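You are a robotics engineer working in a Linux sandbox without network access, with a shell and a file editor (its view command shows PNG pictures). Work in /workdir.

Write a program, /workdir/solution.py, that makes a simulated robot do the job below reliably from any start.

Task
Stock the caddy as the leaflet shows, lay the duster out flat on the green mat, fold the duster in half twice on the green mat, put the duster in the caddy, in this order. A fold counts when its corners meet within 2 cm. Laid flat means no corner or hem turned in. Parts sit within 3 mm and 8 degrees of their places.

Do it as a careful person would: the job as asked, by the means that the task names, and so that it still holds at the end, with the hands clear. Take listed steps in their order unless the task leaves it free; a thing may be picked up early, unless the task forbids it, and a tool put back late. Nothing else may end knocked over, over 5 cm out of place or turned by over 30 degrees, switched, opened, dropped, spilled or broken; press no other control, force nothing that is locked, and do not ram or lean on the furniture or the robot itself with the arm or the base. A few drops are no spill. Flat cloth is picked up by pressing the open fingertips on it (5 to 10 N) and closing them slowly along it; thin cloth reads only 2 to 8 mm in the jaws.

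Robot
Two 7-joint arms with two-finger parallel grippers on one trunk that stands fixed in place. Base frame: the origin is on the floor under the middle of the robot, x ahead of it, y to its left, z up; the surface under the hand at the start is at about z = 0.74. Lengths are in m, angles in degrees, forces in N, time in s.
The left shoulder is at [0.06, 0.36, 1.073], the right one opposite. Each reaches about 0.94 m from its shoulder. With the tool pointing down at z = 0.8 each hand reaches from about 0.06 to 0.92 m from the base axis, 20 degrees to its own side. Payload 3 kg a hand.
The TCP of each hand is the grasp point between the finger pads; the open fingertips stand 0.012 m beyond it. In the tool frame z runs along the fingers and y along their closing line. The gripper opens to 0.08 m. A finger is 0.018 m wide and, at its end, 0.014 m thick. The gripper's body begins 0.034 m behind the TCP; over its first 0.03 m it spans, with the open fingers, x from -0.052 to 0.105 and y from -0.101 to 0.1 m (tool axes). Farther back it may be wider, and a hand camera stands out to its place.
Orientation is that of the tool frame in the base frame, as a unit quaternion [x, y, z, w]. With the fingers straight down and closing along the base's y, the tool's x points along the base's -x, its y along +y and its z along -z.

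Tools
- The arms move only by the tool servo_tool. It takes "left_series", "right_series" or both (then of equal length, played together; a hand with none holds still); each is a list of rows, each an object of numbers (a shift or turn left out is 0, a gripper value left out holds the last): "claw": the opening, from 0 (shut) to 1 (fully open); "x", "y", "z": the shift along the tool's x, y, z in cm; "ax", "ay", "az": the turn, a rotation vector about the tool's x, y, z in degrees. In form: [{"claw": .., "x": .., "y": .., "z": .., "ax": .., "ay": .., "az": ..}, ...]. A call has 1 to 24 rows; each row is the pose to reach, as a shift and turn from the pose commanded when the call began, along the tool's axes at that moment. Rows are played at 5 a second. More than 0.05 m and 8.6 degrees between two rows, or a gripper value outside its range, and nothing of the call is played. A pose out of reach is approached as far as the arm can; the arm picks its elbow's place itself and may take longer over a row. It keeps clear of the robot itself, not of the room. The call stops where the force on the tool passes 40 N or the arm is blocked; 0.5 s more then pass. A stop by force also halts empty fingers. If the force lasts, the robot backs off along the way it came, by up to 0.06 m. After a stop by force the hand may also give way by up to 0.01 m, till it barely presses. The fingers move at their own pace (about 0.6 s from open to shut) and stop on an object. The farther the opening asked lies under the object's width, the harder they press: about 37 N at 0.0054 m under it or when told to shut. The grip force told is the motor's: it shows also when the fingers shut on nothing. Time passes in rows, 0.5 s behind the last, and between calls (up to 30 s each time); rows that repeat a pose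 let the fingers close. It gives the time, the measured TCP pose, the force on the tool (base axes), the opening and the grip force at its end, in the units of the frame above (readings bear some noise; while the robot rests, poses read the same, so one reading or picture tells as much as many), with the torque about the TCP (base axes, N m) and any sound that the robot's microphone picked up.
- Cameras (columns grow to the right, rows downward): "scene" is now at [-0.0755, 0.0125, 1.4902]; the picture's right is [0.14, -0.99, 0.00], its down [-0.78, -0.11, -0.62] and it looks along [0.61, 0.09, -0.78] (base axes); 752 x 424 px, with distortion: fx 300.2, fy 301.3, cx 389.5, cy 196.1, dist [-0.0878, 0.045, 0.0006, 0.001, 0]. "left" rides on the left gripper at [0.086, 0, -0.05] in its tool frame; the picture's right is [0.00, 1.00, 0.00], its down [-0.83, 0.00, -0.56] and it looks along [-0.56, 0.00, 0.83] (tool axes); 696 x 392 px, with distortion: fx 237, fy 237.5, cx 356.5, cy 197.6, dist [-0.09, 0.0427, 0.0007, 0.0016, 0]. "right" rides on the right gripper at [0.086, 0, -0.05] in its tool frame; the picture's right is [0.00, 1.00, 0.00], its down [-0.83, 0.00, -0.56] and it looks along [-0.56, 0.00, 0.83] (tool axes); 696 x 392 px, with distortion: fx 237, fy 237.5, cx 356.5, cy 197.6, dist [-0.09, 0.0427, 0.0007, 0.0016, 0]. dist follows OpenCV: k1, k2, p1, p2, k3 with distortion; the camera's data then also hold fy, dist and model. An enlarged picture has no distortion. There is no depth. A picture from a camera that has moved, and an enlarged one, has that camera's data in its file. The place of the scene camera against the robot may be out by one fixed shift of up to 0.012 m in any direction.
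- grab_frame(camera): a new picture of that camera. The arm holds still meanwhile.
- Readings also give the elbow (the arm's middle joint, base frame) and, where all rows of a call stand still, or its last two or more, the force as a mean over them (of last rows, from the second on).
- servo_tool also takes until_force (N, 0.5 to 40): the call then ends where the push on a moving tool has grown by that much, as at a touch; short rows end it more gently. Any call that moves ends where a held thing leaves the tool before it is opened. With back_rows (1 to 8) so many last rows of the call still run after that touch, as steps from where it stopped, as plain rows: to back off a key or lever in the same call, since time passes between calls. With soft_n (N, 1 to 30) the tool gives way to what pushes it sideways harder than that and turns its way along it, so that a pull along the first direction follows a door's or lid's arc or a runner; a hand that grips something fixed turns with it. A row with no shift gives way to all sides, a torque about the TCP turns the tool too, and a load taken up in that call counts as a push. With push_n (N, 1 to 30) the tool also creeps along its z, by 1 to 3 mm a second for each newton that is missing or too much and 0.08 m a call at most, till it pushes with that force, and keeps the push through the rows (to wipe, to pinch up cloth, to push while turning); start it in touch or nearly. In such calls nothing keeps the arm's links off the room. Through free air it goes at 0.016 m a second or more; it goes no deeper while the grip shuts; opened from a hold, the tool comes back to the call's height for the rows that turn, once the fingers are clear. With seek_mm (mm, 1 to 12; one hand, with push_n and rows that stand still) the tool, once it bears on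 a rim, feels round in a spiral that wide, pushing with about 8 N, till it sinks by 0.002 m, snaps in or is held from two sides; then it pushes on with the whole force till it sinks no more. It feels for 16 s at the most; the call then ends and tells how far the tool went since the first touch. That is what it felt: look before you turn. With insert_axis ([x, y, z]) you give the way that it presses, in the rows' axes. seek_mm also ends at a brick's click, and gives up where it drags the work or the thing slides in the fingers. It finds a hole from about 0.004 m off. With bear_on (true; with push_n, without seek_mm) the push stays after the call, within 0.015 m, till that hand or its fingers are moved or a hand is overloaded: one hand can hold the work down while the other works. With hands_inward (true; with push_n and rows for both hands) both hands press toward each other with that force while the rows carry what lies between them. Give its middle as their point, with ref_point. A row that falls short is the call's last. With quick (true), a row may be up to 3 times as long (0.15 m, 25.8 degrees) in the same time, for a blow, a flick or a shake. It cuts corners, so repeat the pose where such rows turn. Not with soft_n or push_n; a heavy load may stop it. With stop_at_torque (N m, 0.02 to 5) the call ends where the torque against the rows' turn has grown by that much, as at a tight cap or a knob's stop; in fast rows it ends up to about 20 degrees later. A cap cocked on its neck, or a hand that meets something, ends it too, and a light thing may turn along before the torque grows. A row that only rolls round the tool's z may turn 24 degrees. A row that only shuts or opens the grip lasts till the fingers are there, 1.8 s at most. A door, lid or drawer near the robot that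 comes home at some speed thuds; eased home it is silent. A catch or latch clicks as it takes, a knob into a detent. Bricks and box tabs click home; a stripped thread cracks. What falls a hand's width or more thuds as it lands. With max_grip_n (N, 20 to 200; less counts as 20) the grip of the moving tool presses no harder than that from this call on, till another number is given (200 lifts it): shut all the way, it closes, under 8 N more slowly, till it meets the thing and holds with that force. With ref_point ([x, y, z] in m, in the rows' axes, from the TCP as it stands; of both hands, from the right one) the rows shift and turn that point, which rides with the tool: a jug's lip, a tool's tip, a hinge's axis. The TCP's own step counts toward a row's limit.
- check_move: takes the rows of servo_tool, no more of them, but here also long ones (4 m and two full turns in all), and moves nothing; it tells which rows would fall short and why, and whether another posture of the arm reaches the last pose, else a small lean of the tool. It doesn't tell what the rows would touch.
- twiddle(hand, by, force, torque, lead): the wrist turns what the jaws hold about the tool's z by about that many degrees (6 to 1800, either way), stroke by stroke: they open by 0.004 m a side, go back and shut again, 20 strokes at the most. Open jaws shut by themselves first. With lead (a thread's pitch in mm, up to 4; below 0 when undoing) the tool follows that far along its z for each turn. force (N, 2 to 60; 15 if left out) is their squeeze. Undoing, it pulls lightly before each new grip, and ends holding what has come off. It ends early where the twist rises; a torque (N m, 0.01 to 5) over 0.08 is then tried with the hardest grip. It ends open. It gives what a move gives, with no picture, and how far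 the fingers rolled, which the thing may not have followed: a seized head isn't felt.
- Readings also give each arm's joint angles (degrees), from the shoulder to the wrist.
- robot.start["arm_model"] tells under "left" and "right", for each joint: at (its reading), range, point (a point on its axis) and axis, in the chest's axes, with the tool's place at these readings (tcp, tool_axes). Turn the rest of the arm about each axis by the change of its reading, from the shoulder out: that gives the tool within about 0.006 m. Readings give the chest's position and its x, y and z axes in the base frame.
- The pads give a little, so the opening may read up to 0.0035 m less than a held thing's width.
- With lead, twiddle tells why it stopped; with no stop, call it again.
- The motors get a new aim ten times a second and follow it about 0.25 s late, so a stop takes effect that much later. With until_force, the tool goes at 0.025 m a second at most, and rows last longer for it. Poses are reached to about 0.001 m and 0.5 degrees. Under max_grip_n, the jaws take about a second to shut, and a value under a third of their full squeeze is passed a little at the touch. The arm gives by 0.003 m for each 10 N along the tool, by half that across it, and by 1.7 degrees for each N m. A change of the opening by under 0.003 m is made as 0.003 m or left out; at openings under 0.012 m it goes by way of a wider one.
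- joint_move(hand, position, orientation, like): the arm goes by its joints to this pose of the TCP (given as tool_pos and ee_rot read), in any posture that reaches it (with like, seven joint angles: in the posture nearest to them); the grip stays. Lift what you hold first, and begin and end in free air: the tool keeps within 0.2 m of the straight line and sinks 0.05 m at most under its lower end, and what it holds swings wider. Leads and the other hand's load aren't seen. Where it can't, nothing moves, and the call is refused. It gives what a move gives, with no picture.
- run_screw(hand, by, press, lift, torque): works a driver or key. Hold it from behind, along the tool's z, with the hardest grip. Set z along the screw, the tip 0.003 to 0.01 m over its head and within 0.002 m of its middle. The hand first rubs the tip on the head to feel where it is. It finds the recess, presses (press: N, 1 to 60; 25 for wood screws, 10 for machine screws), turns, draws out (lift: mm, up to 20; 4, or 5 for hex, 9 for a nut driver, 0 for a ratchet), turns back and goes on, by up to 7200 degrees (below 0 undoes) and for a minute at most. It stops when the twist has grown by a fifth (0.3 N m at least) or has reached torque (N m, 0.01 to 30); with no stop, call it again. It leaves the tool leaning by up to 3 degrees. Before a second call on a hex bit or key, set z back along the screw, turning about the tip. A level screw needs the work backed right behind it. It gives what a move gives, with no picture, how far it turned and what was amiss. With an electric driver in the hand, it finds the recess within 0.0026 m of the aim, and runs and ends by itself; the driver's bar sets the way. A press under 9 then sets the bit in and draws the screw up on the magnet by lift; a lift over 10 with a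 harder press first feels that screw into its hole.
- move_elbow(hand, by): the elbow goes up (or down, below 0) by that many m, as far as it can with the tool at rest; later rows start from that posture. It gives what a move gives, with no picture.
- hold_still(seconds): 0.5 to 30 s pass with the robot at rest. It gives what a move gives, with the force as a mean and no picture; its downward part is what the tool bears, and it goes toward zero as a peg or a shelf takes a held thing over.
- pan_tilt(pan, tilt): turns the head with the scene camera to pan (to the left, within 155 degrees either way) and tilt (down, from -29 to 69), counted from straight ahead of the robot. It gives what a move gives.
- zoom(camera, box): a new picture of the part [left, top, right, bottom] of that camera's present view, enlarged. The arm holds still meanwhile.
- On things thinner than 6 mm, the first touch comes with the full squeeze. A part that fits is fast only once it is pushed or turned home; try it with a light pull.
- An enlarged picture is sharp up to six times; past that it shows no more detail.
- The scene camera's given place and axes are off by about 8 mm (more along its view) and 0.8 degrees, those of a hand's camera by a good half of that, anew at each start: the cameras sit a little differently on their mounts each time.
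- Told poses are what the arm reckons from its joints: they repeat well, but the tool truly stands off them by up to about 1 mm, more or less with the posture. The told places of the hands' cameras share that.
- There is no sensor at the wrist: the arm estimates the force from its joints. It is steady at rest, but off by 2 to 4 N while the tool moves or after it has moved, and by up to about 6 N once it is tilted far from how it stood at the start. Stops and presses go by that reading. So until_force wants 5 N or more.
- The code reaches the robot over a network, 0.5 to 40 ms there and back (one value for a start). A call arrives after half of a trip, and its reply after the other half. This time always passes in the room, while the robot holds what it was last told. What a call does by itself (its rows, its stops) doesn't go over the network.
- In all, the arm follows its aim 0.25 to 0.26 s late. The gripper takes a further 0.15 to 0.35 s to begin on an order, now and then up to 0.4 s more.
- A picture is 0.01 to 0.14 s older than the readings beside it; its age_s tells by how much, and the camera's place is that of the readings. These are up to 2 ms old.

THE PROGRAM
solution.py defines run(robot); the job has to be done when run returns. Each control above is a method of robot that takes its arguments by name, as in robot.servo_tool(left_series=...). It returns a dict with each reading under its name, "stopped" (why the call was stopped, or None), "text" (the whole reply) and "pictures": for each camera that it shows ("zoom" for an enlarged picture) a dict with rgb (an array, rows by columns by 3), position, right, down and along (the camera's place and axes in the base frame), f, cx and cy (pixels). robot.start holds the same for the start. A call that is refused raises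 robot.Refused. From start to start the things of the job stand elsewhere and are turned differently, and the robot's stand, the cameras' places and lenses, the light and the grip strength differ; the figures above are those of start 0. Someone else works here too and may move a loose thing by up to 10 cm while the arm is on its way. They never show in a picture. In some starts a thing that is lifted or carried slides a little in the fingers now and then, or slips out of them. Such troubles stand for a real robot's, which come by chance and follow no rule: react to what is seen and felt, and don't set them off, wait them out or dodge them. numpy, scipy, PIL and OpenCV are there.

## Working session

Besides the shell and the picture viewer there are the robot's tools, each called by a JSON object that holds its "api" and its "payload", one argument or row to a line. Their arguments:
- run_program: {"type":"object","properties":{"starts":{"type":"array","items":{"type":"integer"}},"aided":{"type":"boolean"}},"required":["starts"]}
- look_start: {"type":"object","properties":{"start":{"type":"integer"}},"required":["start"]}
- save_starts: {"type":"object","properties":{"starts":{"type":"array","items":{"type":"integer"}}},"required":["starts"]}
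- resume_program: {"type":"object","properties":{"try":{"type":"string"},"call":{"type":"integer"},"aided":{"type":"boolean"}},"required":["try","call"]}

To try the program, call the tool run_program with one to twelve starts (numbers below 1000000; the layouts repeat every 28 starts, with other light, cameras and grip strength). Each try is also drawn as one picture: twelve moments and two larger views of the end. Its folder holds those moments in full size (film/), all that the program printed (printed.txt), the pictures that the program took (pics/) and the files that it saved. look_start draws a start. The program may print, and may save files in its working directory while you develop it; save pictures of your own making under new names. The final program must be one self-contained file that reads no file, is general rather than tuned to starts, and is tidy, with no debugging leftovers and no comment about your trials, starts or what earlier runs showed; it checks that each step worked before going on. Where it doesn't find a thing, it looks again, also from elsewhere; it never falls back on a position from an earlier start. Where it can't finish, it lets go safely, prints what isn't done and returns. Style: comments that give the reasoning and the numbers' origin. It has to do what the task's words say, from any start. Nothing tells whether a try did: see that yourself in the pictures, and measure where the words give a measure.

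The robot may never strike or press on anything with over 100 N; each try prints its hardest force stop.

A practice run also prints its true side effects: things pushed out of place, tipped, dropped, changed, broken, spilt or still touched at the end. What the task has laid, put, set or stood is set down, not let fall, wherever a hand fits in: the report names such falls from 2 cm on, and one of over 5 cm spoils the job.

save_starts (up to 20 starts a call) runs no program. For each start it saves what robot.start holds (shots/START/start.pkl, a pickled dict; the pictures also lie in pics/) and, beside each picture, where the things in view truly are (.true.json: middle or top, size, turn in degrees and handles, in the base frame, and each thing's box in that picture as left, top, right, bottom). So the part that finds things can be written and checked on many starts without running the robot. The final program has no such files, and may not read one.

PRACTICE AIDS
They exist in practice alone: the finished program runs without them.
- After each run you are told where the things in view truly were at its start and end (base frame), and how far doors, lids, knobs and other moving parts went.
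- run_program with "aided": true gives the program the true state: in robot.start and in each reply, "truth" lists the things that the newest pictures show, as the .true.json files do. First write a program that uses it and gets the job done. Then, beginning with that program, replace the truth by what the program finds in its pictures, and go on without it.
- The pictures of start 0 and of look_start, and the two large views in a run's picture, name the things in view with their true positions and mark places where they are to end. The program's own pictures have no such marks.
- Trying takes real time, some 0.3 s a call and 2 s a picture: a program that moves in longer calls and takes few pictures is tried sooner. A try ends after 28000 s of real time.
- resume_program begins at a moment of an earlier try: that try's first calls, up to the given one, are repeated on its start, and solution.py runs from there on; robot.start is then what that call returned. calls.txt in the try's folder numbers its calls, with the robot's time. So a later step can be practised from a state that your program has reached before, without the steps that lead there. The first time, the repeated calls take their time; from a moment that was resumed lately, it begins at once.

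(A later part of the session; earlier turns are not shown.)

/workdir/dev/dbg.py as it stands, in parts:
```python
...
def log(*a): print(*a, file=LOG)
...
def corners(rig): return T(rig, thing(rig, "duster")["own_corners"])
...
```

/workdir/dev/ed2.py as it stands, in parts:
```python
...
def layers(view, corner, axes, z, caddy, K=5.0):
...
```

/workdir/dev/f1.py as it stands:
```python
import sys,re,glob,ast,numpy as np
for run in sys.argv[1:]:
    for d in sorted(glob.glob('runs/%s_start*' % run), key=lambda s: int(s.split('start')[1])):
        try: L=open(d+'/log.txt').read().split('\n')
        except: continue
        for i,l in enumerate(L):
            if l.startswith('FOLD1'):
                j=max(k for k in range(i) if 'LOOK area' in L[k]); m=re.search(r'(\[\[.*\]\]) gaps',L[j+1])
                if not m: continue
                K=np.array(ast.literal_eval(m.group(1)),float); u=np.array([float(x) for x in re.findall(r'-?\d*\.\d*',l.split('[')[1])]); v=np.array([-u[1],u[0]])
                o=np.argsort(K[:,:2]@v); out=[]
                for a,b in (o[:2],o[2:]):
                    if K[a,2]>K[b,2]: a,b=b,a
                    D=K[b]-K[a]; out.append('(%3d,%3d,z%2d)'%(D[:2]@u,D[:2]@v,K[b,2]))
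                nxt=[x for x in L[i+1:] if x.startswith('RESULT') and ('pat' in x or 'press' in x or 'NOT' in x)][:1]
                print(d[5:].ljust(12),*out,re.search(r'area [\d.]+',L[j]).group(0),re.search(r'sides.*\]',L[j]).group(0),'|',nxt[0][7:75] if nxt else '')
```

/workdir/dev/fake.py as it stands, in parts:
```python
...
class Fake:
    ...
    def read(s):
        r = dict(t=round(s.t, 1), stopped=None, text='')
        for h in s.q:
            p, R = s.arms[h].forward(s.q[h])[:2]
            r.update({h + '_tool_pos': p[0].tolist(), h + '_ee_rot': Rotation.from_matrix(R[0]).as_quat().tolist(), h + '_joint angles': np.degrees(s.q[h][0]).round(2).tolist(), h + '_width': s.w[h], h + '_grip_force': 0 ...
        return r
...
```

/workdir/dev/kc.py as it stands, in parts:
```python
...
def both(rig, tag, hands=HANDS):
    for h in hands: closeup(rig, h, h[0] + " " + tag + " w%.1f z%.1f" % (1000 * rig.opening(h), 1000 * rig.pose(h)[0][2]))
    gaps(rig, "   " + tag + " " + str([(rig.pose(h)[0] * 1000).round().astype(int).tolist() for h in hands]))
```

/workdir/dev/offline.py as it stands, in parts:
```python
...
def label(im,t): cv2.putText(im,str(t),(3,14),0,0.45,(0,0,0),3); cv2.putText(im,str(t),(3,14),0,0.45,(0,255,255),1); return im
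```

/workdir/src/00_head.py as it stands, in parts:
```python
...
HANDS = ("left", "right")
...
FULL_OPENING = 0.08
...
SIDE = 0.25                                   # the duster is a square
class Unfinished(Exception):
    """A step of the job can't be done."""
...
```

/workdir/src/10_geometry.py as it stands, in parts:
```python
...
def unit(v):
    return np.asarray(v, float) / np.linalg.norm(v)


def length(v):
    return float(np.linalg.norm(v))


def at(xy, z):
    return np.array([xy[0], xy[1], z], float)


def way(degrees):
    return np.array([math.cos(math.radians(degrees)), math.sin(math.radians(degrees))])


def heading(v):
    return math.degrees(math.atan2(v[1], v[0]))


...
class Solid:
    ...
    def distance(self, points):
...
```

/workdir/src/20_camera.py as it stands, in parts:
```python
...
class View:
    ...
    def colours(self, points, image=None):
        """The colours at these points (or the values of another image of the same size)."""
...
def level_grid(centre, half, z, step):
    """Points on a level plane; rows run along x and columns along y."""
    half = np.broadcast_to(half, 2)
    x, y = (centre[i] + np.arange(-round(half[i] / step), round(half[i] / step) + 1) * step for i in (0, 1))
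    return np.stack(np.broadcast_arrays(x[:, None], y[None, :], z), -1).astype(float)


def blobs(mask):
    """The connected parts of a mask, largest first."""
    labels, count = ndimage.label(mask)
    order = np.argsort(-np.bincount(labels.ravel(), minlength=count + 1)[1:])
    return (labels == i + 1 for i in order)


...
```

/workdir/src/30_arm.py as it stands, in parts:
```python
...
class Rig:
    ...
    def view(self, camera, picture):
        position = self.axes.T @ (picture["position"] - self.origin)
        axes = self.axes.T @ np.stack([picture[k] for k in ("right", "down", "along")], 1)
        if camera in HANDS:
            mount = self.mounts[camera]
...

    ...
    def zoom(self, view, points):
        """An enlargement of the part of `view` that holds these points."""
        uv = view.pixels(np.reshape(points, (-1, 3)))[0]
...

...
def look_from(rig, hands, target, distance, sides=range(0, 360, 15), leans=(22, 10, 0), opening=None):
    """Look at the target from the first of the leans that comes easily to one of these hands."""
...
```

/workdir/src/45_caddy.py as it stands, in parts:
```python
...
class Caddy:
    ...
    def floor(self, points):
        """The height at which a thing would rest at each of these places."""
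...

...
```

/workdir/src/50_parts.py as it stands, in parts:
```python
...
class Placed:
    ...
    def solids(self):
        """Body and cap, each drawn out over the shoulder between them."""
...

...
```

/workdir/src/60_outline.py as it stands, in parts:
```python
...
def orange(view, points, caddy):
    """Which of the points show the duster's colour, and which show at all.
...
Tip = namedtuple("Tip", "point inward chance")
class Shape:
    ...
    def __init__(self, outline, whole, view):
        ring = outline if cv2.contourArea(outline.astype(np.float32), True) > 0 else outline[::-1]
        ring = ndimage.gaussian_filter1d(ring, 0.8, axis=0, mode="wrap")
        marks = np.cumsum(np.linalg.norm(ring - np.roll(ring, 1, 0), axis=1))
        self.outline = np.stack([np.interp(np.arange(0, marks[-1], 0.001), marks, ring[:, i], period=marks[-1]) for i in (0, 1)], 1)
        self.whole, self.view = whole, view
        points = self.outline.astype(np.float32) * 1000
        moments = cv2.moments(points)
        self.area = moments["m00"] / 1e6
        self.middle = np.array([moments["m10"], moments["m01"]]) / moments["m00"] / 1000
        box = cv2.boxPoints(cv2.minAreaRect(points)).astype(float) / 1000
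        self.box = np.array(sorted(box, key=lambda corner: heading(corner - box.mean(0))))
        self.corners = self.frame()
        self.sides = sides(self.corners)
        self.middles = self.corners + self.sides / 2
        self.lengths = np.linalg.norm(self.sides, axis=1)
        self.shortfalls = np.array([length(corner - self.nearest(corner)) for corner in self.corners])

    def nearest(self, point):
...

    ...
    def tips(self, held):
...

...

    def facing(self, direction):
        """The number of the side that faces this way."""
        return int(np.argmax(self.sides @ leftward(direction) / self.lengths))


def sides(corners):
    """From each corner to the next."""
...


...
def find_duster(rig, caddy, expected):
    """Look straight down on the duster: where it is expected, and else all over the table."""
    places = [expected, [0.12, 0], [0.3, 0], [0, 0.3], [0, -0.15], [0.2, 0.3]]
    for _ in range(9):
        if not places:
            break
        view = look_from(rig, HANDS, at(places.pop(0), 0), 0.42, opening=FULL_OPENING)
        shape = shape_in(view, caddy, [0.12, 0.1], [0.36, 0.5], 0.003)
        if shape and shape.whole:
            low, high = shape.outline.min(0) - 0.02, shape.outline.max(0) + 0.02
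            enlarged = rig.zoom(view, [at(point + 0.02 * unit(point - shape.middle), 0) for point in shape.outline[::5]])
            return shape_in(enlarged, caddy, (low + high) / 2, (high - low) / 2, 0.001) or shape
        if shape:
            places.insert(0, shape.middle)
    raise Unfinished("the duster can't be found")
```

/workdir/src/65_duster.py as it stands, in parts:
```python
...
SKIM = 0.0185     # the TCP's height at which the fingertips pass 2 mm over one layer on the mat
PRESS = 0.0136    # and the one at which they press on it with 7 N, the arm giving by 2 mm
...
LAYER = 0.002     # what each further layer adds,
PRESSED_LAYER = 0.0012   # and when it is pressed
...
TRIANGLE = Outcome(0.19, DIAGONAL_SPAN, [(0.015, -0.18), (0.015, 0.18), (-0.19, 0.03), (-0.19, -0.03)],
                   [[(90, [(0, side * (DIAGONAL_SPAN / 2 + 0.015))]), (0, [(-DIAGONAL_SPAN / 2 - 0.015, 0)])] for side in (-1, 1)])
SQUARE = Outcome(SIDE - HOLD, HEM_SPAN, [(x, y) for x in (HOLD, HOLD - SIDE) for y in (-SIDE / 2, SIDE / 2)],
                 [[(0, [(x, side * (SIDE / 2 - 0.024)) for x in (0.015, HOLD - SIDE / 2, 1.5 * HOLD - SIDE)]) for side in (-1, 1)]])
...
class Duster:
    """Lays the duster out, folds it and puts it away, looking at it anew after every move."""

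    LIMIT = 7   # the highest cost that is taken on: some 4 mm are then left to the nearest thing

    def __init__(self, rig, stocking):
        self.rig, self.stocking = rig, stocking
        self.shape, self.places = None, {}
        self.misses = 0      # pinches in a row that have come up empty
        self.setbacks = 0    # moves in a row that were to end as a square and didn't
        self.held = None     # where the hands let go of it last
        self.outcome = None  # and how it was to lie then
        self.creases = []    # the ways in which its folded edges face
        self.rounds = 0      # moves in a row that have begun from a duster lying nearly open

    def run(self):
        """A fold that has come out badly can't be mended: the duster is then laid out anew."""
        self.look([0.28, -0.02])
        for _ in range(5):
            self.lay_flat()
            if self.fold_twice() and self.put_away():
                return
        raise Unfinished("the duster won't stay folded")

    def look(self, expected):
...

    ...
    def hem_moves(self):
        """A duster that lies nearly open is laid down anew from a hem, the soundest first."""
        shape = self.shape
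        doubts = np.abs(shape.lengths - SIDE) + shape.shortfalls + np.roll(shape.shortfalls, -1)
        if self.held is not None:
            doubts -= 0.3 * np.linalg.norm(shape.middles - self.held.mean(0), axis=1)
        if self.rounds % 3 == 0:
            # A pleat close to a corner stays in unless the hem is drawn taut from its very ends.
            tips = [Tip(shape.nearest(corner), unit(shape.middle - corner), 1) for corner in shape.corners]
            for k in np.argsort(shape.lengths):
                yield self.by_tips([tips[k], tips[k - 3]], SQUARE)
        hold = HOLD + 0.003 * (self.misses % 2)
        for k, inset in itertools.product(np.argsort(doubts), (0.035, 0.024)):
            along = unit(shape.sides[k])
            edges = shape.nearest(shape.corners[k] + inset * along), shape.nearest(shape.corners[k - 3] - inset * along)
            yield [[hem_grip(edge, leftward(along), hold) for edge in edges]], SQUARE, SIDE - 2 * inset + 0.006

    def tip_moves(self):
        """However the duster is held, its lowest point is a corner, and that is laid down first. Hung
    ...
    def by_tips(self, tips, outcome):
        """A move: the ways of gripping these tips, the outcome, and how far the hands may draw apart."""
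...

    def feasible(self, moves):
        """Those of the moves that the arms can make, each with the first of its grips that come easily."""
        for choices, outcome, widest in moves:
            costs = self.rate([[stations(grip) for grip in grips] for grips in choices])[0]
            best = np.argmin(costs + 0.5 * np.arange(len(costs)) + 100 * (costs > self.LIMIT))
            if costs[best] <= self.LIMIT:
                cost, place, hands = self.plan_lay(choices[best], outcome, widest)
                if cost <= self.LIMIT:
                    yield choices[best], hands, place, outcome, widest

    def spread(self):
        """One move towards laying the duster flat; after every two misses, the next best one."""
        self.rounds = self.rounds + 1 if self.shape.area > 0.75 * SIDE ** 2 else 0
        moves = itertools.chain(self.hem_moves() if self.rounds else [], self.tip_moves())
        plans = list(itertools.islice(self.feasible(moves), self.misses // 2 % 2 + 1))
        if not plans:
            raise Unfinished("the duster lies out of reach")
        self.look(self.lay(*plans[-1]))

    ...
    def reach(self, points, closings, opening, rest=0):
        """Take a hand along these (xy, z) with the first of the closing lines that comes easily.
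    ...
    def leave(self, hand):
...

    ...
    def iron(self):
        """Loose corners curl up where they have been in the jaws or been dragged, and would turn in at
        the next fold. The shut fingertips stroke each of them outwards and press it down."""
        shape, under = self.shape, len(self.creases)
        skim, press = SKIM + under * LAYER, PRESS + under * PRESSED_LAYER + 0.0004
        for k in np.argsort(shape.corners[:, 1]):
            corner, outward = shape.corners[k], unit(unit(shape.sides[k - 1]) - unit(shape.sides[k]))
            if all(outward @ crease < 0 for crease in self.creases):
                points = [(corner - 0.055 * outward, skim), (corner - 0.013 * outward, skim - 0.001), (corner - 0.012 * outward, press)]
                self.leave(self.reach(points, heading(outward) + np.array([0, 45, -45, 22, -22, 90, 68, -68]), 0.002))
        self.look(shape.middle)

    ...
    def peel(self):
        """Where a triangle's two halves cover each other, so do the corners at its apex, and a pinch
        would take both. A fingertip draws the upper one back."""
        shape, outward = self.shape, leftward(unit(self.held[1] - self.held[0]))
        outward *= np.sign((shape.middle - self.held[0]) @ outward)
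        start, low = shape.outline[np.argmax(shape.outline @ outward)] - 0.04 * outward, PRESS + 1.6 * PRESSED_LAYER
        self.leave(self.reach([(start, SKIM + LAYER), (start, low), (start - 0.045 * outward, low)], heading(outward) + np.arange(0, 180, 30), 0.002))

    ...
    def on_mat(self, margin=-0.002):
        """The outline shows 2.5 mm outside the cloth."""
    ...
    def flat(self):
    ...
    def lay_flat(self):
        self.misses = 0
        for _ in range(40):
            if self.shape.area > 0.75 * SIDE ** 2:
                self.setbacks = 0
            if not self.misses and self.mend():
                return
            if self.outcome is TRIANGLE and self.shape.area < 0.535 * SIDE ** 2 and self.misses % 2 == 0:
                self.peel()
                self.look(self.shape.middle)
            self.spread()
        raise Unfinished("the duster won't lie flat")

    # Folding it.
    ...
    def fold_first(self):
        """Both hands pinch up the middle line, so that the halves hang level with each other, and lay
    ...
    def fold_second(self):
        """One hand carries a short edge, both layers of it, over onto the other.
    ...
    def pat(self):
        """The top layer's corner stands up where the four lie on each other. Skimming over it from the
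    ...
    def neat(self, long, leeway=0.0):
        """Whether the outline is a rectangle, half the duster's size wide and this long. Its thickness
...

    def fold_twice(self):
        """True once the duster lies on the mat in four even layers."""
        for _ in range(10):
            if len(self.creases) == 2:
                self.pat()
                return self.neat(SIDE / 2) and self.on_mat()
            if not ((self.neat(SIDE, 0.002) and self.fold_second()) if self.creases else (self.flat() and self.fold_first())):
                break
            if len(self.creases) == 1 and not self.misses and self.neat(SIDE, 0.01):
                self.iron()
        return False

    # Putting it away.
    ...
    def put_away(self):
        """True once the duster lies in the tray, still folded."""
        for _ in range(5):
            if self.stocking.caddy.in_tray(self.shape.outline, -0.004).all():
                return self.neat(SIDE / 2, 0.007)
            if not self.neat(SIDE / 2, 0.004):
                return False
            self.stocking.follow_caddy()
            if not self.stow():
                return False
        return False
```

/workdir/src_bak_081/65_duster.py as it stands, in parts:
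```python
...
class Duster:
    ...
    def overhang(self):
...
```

```bash
cd /workdir; cp -r src src_bak_085; python3 - <<'EOF'
import re
p='src/60_outline.py'; s=open(p).read()
s=s.replace('''        self.shortfalls = np.array([length(corner - self.nearest(corner)) for corner in self.corners])
''','''        self.outwards = np.array([unit(unit(self.sides[k - 1]) - unit(self.sides[k])) for k in range(4)])
        self.shortfalls = np.array([length(corner - self.nearest(corner)) for corner in self.corners])
''')
s=s.replace('''    def facing(self, direction):''','''    def corner_tip(self, k):
        return Tip(self.nearest(self.corners[k]), -self.outwards[k], 1)

    def facing(self, direction):''')
s=s.replace('''    raise Unfinished("the duster can't be found")
''','''    raise Unfinished("the duster can't be found")


def stacked_corners(view, caddy, corner, axes):
    """Where the top layer's corner shows, and the outermost points of the whole stack; None if the
    view doesn't tell. `axes` lead from the folded duster's open corner along its two edges.

    The top layer reaches as far as the shading runs on smoothly from well inside: a hem always casts
    a thin shadow or catches the light, four times as steep as the grain of the picture or more."""
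    local = level_grid([0.02, 0.02], 0.045, 0, 0.0004)[..., :2]
    grid = corner + np.pad(local @ axes, ((0, 0), (0, 0), (0, 1)))
    cloth = next(blobs(ndimage.binary_opening(orange(view, grid, caddy)[0], iterations=2)), None)
    if cloth is None:
        return None
    slope = np.linalg.norm(ndimage.gaussian_gradient_magnitude(np.log(view.colours(grid)[0] + 8), (1.3, 1.3, 0)), axis=-1)
    slope -= 0.8 * ndimage.grey_opening(slope, 11)   # a broad shade is no hem
    labels = ndimage.label(cloth & ~ndimage.binary_dilation(slope > 4 * np.median(slope[cloth]), iterations=2))[0]
    inner = labels[(local.min(-1) > 0.04) & (labels > 0)]
    if not len(inner):
        return None
    top = ndimage.binary_dilation(labels == np.bincount(inner).argmax(), iterations=4, mask=cloth)
    return [grid[mask][np.argmin(local[mask] @ way(angle))] for mask, angle in ((top, 45), (cloth, 25), (cloth, 45), (cloth, 65))]


def crossing(a, p, b, q):
    """Where the ray from a through p passes that from b through q."""
    s, t = np.linalg.lstsq(np.c_[p - a, b - q], b - a, rcond=None)[0]
    return (a + s * (p - a) + b + t * (q - b)) / 2
''')
s=s.replace('''slope = np.linalg.norm(ndimage.gaussian_gradient_magnitude(np.log(view.colours(grid)[0] + 8), (1.3, 1.3, 0)), axis=-1)''',
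'''shades = np.moveaxis(np.log(view.colours(grid)[0] + 8), -1, 0)
    slope = np.linalg.norm([ndimage.gaussian_gradient_magnitude(shade, 1.3) for shade in shades], axis=0)''')
open(p,'w').write(s)

p='src/65_duster.py'; s=open(p).read()
def rep(a,b):
    global s
    assert s.count(a)==1,(a,s.count(a)); s=s.replace(a,b)
rep('''    LIMIT = 7   # the highest cost that is taken on: some 4 mm are then left to the nearest thing
''','''    LIMIT = 7    # the highest cost that is taken on: some 4 mm are then left to the nearest thing
    MOVES = 50   # how often it is lifted and laid down at the most; laying it out takes about six
''')
rep('''        self.rounds = 0      # moves in a row that have begun from a duster lying nearly open
''','''        self.rounds = 0      # moves in a row that have begun from a duster lying nearly open
        self.moves = 0       # and how many there have been in all
''')
rep('''        for _ in range(5):
            self.lay_flat()
            if self.fold_twice() and self.put_away():
                return
        raise Unfinished("the duster won't stay folded")
''','''        while self.moves < self.MOVES - 6:
            self.lay_flat()
            if self.fold_twice() and self.put_away():
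                return
            self.moves += 1
        raise Unfinished("its corners won't stay together")
''')
rep('''            tips = [Tip(shape.nearest(corner), unit(shape.middle - corner), 1) for corner in shape.corners]
            for k in np.argsort(shape.lengths):
                yield self.by_tips([tips[k], tips[k - 3]], SQUARE)
''','''            for k in np.argsort(shape.lengths):
                yield self.by_corners(k)
''')
rep('''    def feasible(self, moves):''','''    def by_corners(self, side):
        return self.by_tips([self.shape.corner_tip(side), self.shape.corner_tip(side - 3)], SQUARE)

    def feasible(self, moves):''')
rep('''        moves = itertools.chain(self.hem_moves() if self.rounds else [], self.tip_moves())
''','''        # Folded once, it falls open when its upper half is lifted by the corners.
        unfolding = [self.by_corners(self.shape.facing(-self.creases[0]))] if len(self.creases) == 1 else []
        moves = itertools.chain(unfolding, self.hem_moves() if self.rounds else [], self.tip_moves())
''')
rep('''        shape, under = self.shape, len(self.creases)
        skim, press = SKIM + under * LAYER, PRESS + under * PRESSED_LAYER + 0.0004
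        for k in np.argsort(shape.corners[:, 1]):
            corner, outward = shape.corners[k], unit(unit(shape.sides[k - 1]) - unit(shape.sides[k]))
            if all(outward @ crease < 0 for crease in self.creases):
                points = [(corner - 0.055 * outward, skim), (corner - 0.013 * outward, skim - 0.001), (corner - 0.012 * outward, press)]
                self.leave(self.reach(points, heading(outward) + np.array([0, 45, -45, 22, -22, 90, 68, -68]), 0.002))
''','''        shape = self.shape
        for k in np.argsort(shape.corners[:, 1]):
            corner, outward = shape.corners[k], shape.outwards[k]
            points = [(corner - inset * outward, z) for inset, z in ((0.055, SKIM), (0.013, SKIM - 0.001), (0.012, PRESS + 0.0004))]
            self.leave(self.reach(points, heading(outward) + np.array([0, 45, -45, 22, -22, 90, 68, -68]), 0.002))
''')
rep('''        would take both. A fingertip draws the upper one back."""''','''        would take both. A fingertip draws the upper one back, by twice as much as it may overhang."""''')
rep('(start - 0.045 * outward, low)','(start - 0.07 * outward, low)')
rep('''        for _ in range(40):
            if self.shape.area > 0.75''','''        while self.moves < self.MOVES:
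            if self.shape.area > 0.75''')
rep('''            if self.outcome is TRIANGLE and self.shape.area < 0.535 * SIDE ** 2 and self.misses % 2 == 0:
                self.peel()
                self.look(self.shape.middle)
            self.spread()
        raise Unfinished("the duster won't lie flat")
''','''            if self.outcome is TRIANGLE and self.shape.area < 0.4 * SIDE ** 2:
                self.setbacks = 2   # it has rolled up instead, and hides its apex
            elif self.outcome is TRIANGLE and self.shape.area < 0.535 * SIDE ** 2 and self.misses % 2 == 0:
                self.peel()
                self.look(self.shape.middle)
            self.spread()
            self.moves += 1
        raise Unfinished("it won't lie flat")
''')
rep('''    def fold_twice(self):
        """True once the duster lies on the mat in four even layers."""
        for _ in range(10):
            if len(self.creases) == 2:
                self.pat()
                return self.neat(SIDE / 2) and self.on_mat()
            if not ((self.neat(SIDE, 0.002) and self.fold_second()) if self.creases else (self.flat() and self.fold_first())):
                break
            if len(self.creases) == 1 and not self.misses and self.neat(SIDE, 0.01):
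                self.iron()
        return False
''','''    def halved(self):
        """Whether the first fold runs down the middle. Corners that miss each other widen their end of
        the outline by half as much, and the second fold will hide two of them."""
        ends = np.sort(self.shape.lengths)[:2]
        return self.neat(SIDE, 0.003) and ends[1] < SIDE / 2 + 0.008 and ends[1] - ends[0] < 0.011

    def corner_gap(self):
        """How far the top layer's corner is from the three under it. The outline can't tell: it may lie
        within it, or stand up. A second view, aslant from outside, gives its place in space."""
        rig, shape, caddy, axes = self.rig, self.shape, self.stocking.caddy, np.array(self.creases)
        outward = -unit(axes.sum(0))
        corner = shape.corners[np.argmax(shape.corners @ outward)]
        corner = at(corner, caddy.floor(corner) + 0.001)
        target = at(corner[:2] - 0.012 * outward, 0.01)
        # The sight rises at some 40 degrees, and mustn't pass the stocked parts.
        sights = {side: target + np.linspace(0.05, 0.11, 7)[:, None] * at(way(side), 0.85) for side in heading(outward) + np.arange(-45, 46, 15)}
        clear = [side for side, sight in sights.items() if all(solid.distance(sight).min() > 0.015 for solid in rig.solids.values())]
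        aslant = look_from(rig, HANDS, target, 0.25, clear or list(sights), (-28, -20, -10), FULL_OPENING)
        aslant = rig.zoom(aslant, target + list(itertools.product((-0.035, 0.035), (-0.035, 0.035), (-0.006, 0.012))))
        above, beside = (stacked_corners(view, caddy, corner, axes) for view in (shape.view, aslant))
        if not above or not beside:
            return np.inf
        top = crossing(shape.view.position, above[0], aslant.position, beside[0])
        return max(length(top - point) for point in beside[1:])

    def quartered(self, leeway):
        """The corners have to meet within 2 cm, and their gap is read to about 2.5 mm."""
        return self.neat(SIDE / 2, leeway) and self.corner_gap() < 0.0175

    def fold_twice(self):
        """True once the duster lies on the mat in four even layers."""
        for _ in range(10):
            if len(self.creases) == 2:
                self.pat()
                return self.on_mat() and self.quartered(0.003)
            if not ((self.halved() and self.fold_second()) if self.creases else (self.flat() and self.fold_first())):
                break
        return False
''')
rep('return self.neat(SIDE / 2, 0.007)','return self.quartered(0.007)')
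rep('if not self.neat(SIDE / 2, 0.004):','if not self.neat(SIDE / 2, 0.005):')
open(p,'w').write(s)
EOF
grep -h "RESULT\|FOLD1" runs/085_start*/log.txt | head -120; python3 dev/f1.py 085
```

```text
FOLD1 326 [ 0.9864 -0.1645]
FOLD1 ironed [ 0.9864 -0.1645]
RESULT fold2 gap 28 (18) (0,0,z3) (2,5,z12) (-3,10,z19) (0,18,z25) area 0.267 [133, 128, 127, 129] [6, 1, 1, 0]
RESULT   pat gap 14 (12) (0,0,z3) (0,5,z10) (-5,6,z13) (-3,11,z11) area 0.267 [133, 128, 127, 128] [4, 2, 1, 1]
RESULT stow gap 14 (12) (0,0,z11) (-1,10,z14) (-7,9,z17) (-6,10,z19) area 0.263 [136, 121, 129, 127] [9, 4, 1, 3]
RESULT put away True t 885
FOLD1 235 [ 0.9816 -0.1912]
FOLD1 ironed [ 0.9816 -0.1912]
RESULT fold2 gap 18 (9) (0,0,z3) (0,-2,z7) (-6,0,z7) (-3,6,z20) area 0.271 [135, 128, 127, 131] [6, 1, 2, 2]
RESULT   pat gap 9 (8) (0,0,z3) (0,-2,z7) (-7,0,z9) (-5,3,z10) area 0.273 [136, 128, 127, 132] [5, 2, 1, 2]
RESULT stow gap 9 (5) (0,0,z7) (0,2,z10) (-5,0,z10) (-1,0,z16) area 0.277 [135, 132, 130, 128] [1, 5, 1, 1]
RESULT put away True t 738
FOLD1 605 [-0.9996 -0.0295]
FOLD1 ironed [-0.9996 -0.0295]
RESULT fold2 gap 17 (10) (0,0,z3) (-2,-2,z10) (-3,0,z9) (-1,7,z18) area 0.269 [131, 128, 130, 130] [4, 1, 3, 1]
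RESULT   pat gap 10 (9) (0,0,z3) (-2,-2,z9) (-9,1,z4) (-7,2,z10) area 0.270 [134, 127, 129, 130] [4, 2, 2, 1]
RESULT stow gap 12 (12) (0,0,z7) (-5,11,z7) (-8,0,z8) (-7,1,z15) area 0.258 [138, 120, 123, 126] [7, 3, 1, 1]
RESULT put away True t 1597
FOLD1 239 [ 0.9739 -0.2271]
FOLD1 ironed [ 0.9739 -0.2271]
RESULT fold2 gap 18 (9) (0,0,z3) (-1,2,z3) (-4,-1,z3) (4,-2,z19) area 0.265 [134, 132, 128, 122] [3, 9, 1, 1]
RESULT   pat gap 10 (10) (0,0,z3) (-1,2,z3) (-6,-1,z3) (0,-7,z7) area 0.267 [134, 130, 128, 124] [4, 9, 1, 1]
RESULT stow gap 10 (7) (0,0,z7) (0,1,z7) (-6,1,z8) (-1,0,z17) area 0.272 [139, 130, 129, 126] [3, 10, 1, 2]
RESULT put away True t 720
FOLD1 232 [ 0.9815 -0.1915]
FOLD1 ironed [ 0.9815 -0.1915]
RESULT fold2 gap 12 (11) (0,0,z3) (-2,-1,z6) (-10,-1,z8) (0,-1,z15) area 0.275 [137, 132, 129, 129] [0, 12, 0, 3]
RESULT   pat gap 13 (13) (0,0,z3) (-2,-1,z6) (-12,-1,z7) (-7,-4,z8) area 0.273 [138, 132, 129, 126] [0, 13, 0, 2]
RESULT stow gap 12 (11) (0,0,z7) (-3,-1,z11) (-10,1,z13) (-8,0,z14) area 0.280 [139, 131, 130, 129] [0, 8, 1, 3]
RESULT put away True t 724
FOLD1 330 [-0.96  0.28]
FOLD1 ironed [-0.96  0.28]
RESULT fold2 gap 29 (17) (0,0,z3) (0,0,z10) (3,6,z6) (9,14,z27) area 0.265 [129, 130, 128, 127] [1, 2, 2, 1]
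RESULT   pat gap 16 (9) (0,0,z3) (-1,0,z8) (3,4,z6) (4,6,z18) area 0.266 [129, 130, 129, 127] [0, 2, 1, 1]
RESULT stow gap 33 (32) (0,0,z10) (2,-1,z14) (1,6,z13) (-9,27,z21) area 0.264 [140, 131, 124, 122] [4, 15, 3, 5]
RESULT put away True t 968
FOLD1 277 [-0.9997 -0.0231]
FOLD1 ironed [-0.9997 -0.0231]
RESULT fold2 gap 11 (11) (0,0,z3) (-1,-4,z3) (1,-10,z6) (4,-6,z10) area 0.263 [126, 128, 130, 128] [4, 3, 2, 1]
RESULT   pat gap 12 (12) (0,0,z3) (-2,-3,z3) (0,-10,z6) (2,-11,z6) area 0.266 [126, 129, 131, 128] [3, 3, 3, 1]
RESULT stow gap 12 (11) (0,0,z7) (-2,0,z7) (0,-6,z12) (7,-6,z13) area 0.269 [131, 129, 130, 127] [0, 4, 3, 1]
RESULT put away True t 833
FOLD1 213 [-0.9957  0.0928]
FOLD1 ironed [-0.9957  0.0928]
RESULT fold2 gap 30 (29) (0,0,z3) (4,-4,z5) (24,17,z8) (6,10,z28) area 0.267 [128, 129, 130, 129] [1, 4, 1, 1]
RESULT   pat gap 29 (29) (0,0,z3) (4,-4,z5) (24,16,z7) (2,0,z17) area 0.267 [129, 128, 130, 129] [2, 4, 1, 1]
RESULT stow gap 31 (28) (0,0,z7) (1,4,z8) (19,16,z11) (-3,0,z24) area 0.267 [137, 125, 127, 129] [7, 2, 3, 2]
RESULT put away True t 668
FOLD1 472 [-0.9803  0.1974]
FOLD1 ironed [-0.9803  0.1974]
RESULT fold2 gap 31 (26) (0,0,z3) (-1,5,z3) (2,4,z6) (-5,26,z19) area 0.269 [128, 129, 136, 128] [1, 2, 8, 2]
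RESULT   pat gap 26 (18) (0,0,z3) (-1,4,z3) (1,4,z6) (-3,18,z21) area 0.268 [128, 128, 135, 128] [1, 1, 8, 2]
RESULT stow gap 28 (23) (0,0,z11) (12,0,z8) (13,1,z12) (7,22,z25) area 0.257 [136, 127, 119, 124] [3, 3, 1, 1]
RESULT put away True t 1234
FOLD1 317 [ 0.9771 -0.2129]
FOLD1 ironed [ 0.9771 -0.2129]
RESULT fold2 gap 37 (37) (0,0,z3) (-36,9,z3) (-23,10,z20) (-23,23,z22) area 0.267 [131, 125, 138, 126] [5, 1, 5, 8]
RESULT   pat gap 37 (37) (0,0,z3) (-36,9,z3) (-22,2,z17) (-22,10,z10) area 0.270 [132, 123, 139, 130] [5, 2, 3, 12]
RESULT NOT NEAT 0.125 0.0 area 0.270 [132. 123. 139. 130.]
RESULT stow gap 67 (66) (0,0,z6) (-34,0,z17) (-61,31,z18) (-55,32,z20) area 0.266 [130, 126, 133, 131] [11, 7, 11, 4]
RESULT put away True t 895
FOLD1 227 [-0.9808 -0.1951]
FOLD1 ironed [-0.9808 -0.1951]
RESULT NOT NEAT 0.25 0.002 area 0.546 [124. 264. 136. 259.]
RESULT fold2 gap 43 (40) (0,0,z4) (0,-14,z3) (0,-1,z9) (30,12,z19) area 0.289 [143, 135, 138, 130] [15, 1, 5, 3]
RESULT   pat gap 36 (32) (0,0,z4) (0,-14,z3) (0,-1,z9) (29,0,z18) area 0.285 [143, 134, 136, 128] [15, 2, 5, 4]
RESULT NOT NEAT 0.125 0.0 area 0.285 [143. 134. 136. 128.]
RESULT NOT NEAT 0.125 0.004 area 0.285 [143. 134. 136. 128.]
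RESULT stow gap 35 (32) (0,0,z7) (0,-14,z7) (-4,12,z14) (20,11,z21) area 0.287 [141, 145, 127, 132] [11, 5, 5, 2]
RESULT put away True t 672
FOLD1 201 [ 0.9751 -0.2216]
FOLD1 ironed [ 0.9751 -0.2216]
RESULT NOT NEAT 0.25 0.002 area 0.555 [140. 264. 123. 269.]
RESULT fold2 gap 40 (40) (0,0,z3) (-28,24,z16) (-16,9,z12) (-20,36,z6) area 0.291 [142, 141, 130, 136] [18, 8, 8, 4]
RESULT   pat gap 40 (40) (0,0,z3) (-28,24,z16) (-16,7,z10) (-20,36,z6) area 0.291 [142, 141, 129, 137] [18, 8, 10, 4]
RESULT NOT NEAT 0.125 0.0 area 0.291 [142. 141. 129. 137.]
FOLD1 226 [-0.9617  0.274 ]
FOLD1 ironed [-0.9617  0.274 ]
RESULT fold2 gap 9 (6) (0,0,z4) (-3,-5,z7) (-5,-2,z6) (-2,-1,z13) area 0.269 [135, 131, 131, 122] [1, 4, 4, 2]
RESULT   pat gap 8 (8) (0,0,z4) (-3,-5,z7) (-8,-2,z6) (-5,-3,z10) area 0.269 [134, 127, 131, 128] [5, 2, 3, 1]
RESULT stow gap 15 (12) (0,0,z7) (-6,0,z8) (-9,-7,z7) (-9,-8,z15) area 0.275 [135, 125, 132, 132] [8, 2, 1, 0]
RESULT put away True t 684
085_start28  (  9, 10,z22) ( -3,  2,z 8) area 0.527 sides [129. 257. 127. 258.] short [4. 2. 1. 1.] |   pat gap 14 (12) (0,0,z3) (0,5,z10) (-5,6,z13) (-3,11,z11) area 0.2
085_start28  (  8,  8,z21) ( -2,  3,z 7) area 0.527 sides [128. 257. 128. 259.] short [3. 1. 1. 1.] |   pat gap 14 (12) (0,0,z3) (0,5,z10) (-5,6,z13) (-3,11,z11) area 0.2
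085_start31  (  0,  0,z13) ( -2,  0,z 8) area 0.529 sides [127. 256. 129. 258.] short [3. 0. 1. 2.] |   pat gap 9 (8) (0,0,z3) (0,-2,z7) (-7,0,z9) (-5,3,z10) area 0.273 [
085_start31  (  0, -1,z13) ( -3,  0,z 8) area 0.531 sides [128. 257. 128. 259.] short [3. 0. 1. 1.] |   pat gap 9 (8) (0,0,z3) (0,-2,z7) (-7,0,z9) (-5,3,z10) area 0.273 [
085_start31  ( -3,  0,z11) ( -3, -1,z20) area 0.521 sides [130. 255. 124. 255.] short [0. 1. 0. 1.] |   pat gap 10 (9) (0,0,z3) (-2,-2,z9) (-9,1,z4) (-7,2,z10) area 0.270
085_start31  ( -7,  0,z11) ( -3,  0,z16) area 0.529 sides [130. 257. 125. 259.] short [0. 2. 1. 0.] |   pat gap 10 (9) (0,0,z3) (-2,-2,z9) (-9,1,z4) (-7,2,z10) area 0.270
085_start34  ( -2,  3,z 5) (  2,  7,z15) area 0.527 sides [130. 256. 127. 257.] short [2. 1. 2. 5.] |   pat gap 10 (10) (0,0,z3) (-1,2,z3) (-6,-1,z3) (0,-7,z7) area 0.267
085_start34  ( -3,  2,z 4) (  2,  7,z15) area 0.534 sides [130. 259. 128. 259.] short [2. 1. 1. 5.] |   pat gap 10 (10) (0,0,z3) (-1,2,z3) (-6,-1,z3) (0,-7,z7) area 0.267
085_start37  (  4,  0,z17) ( -1, -2,z12) area 0.523 sides [126. 258. 129. 257.] short [1. 0. 0. 1.] |   pat gap 13 (13) (0,0,z3) (-2,-1,z6) (-12,-1,z7) (-7,-4,z8) area 0.
085_start37  (  3,  0,z17) ( -1, -1,z12) area 0.525 sides [126. 260. 128. 257.] short [3. 0. 1. 2.] |   pat gap 13 (13) (0,0,z3) (-2,-1,z6) (-12,-1,z7) (-7,-4,z8) area 0.
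085_start38  (  1,  0,z16) ( -3, -4,z16) area 0.530 sides [129. 258. 128. 255.] short [0. 3. 3. 0.] |   pat gap 16 (9) (0,0,z3) (-1,0,z8) (3,4,z6) (4,6,z18) area 0.266 [1
085_start38  (  1,  0,z15) ( -2, -4,z16) area 0.533 sides [128. 260. 129. 257.] short [0. 3. 3. 0.] |   pat gap 16 (9) (0,0,z3) (-1,0,z8) (3,4,z6) (4,6,z18) area 0.266 [1
085_start39  ( -3,  0,z14) ( -1,  2,z12) area 0.524 sides [131. 258. 124. 255.] short [1. 3. 2. 1.] |   pat gap 12 (12) (0,0,z3) (-2,-3,z3) (0,-10,z6) (2,-11,z6) area 0.2
085_start39  ( -6, -1,z12) ( -2,  3,z10) area 0.526 sides [130. 259. 125. 256.] short [1. 2. 2. 1.] |   pat gap 12 (12) (0,0,z3) (-2,-3,z3) (0,-10,z6) (2,-11,z6) area 0.2
085_start42  ( -7,-14,z 5) ( 25, 15,z 3) area 0.548 sides [138. 266. 124. 261.] short [ 3. 13.  4.  1.] |   pat gap 29 (29) (0,0,z3) (4,-4,z5) (24,16,z7) (2,0,z17) area 0.267
085_start42  ( 16, 21,z 4) (  4,  4,z 6) area 0.526 sides [127. 260. 128. 259.] short [1. 5. 9. 4.] |   pat gap 29 (29) (0,0,z3) (4,-4,z5) (24,16,z7) (2,0,z17) area 0.267
085_start42  ( -1,  3,z 7) ( -2, -3,z11) area 0.520 sides [127. 258. 124. 257.] short [1. 4. 3. 0.] |   pat gap 26 (18) (0,0,z3) (-1,4,z3) (1,4,z6) (-3,18,z21) area 0.268
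085_start42  ( -1,  1,z 5) ( -2, -3,z 9) area 0.522 sides [127. 258. 124. 257.] short [1. 4. 3. 0.] |   pat gap 26 (18) (0,0,z3) (-1,4,z3) (1,4,z6) (-3,18,z21) area 0.268
085_start44  (  1,  8,z 3) ( 33,  6,z 3) area 0.525 sides [119. 255. 133. 262.] short [2. 1. 3. 7.] |   pat gap 37 (37) (0,0,z3) (-36,9,z3) (-22,2,z17) (-22,10,z10) area 
085_start44  (  1, 10,z 3) (-37, -8,z 4) area 0.534 sides [119. 257. 136. 263.] short [2. 1. 4. 8.] |   pat gap 37 (37) (0,0,z3) (-36,9,z3) (-22,2,z17) (-22,10,z10) area 
085_start47  (-30,  8,z 3) (  0,-12,z 5) area 0.544 sides [124. 263. 137. 259.] short [0. 2. 9. 1.] | NOT NEAT 0.25 0.002 area 0.546 [124. 264. 136. 259.]
085_start47  (-29,  8,z 3) (  0,-14,z 5) area 0.546 sides [124. 264. 136. 259.] short [0. 2. 9. 1.] | NOT NEAT 0.25 0.002 area 0.546 [124. 264. 136. 259.]
085_start54  (-28, 23,z16) (  0, 19,z 3) area 0.550 sides [140. 263. 121. 268.] short [15.  7.  0.  5.] | NOT NEAT 0.25 0.002 area 0.555 [140. 264. 123. 269.]
085_start54  (-29, 21,z16) (  0, 19,z 3) area 0.555 sides [140. 264. 123. 269.] short [15.  6.  0.  4.] | NOT NEAT 0.25 0.002 area 0.555 [140. 264. 123. 269.]
085_start55  ( -1,  6,z 8) ( -4,  3,z 7) area 0.531 sides [127. 259. 130. 257.] short [1. 2. 4. 1.] |   pat gap 8 (8) (0,0,z4) (-3,-5,z7) (-8,-2,z6) (-5,-3,z10) area 0.26
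085_start55  ( -2,  5,z 8) ( -4,  4,z 7) area 0.534 sides [127. 260. 130. 258.] short [2. 1. 4. 1.] |   pat gap 8 (8) (0,0,z4) (-3,-5,z7) (-8,-2,z6) (-5,-3,z10) area 0.26
```

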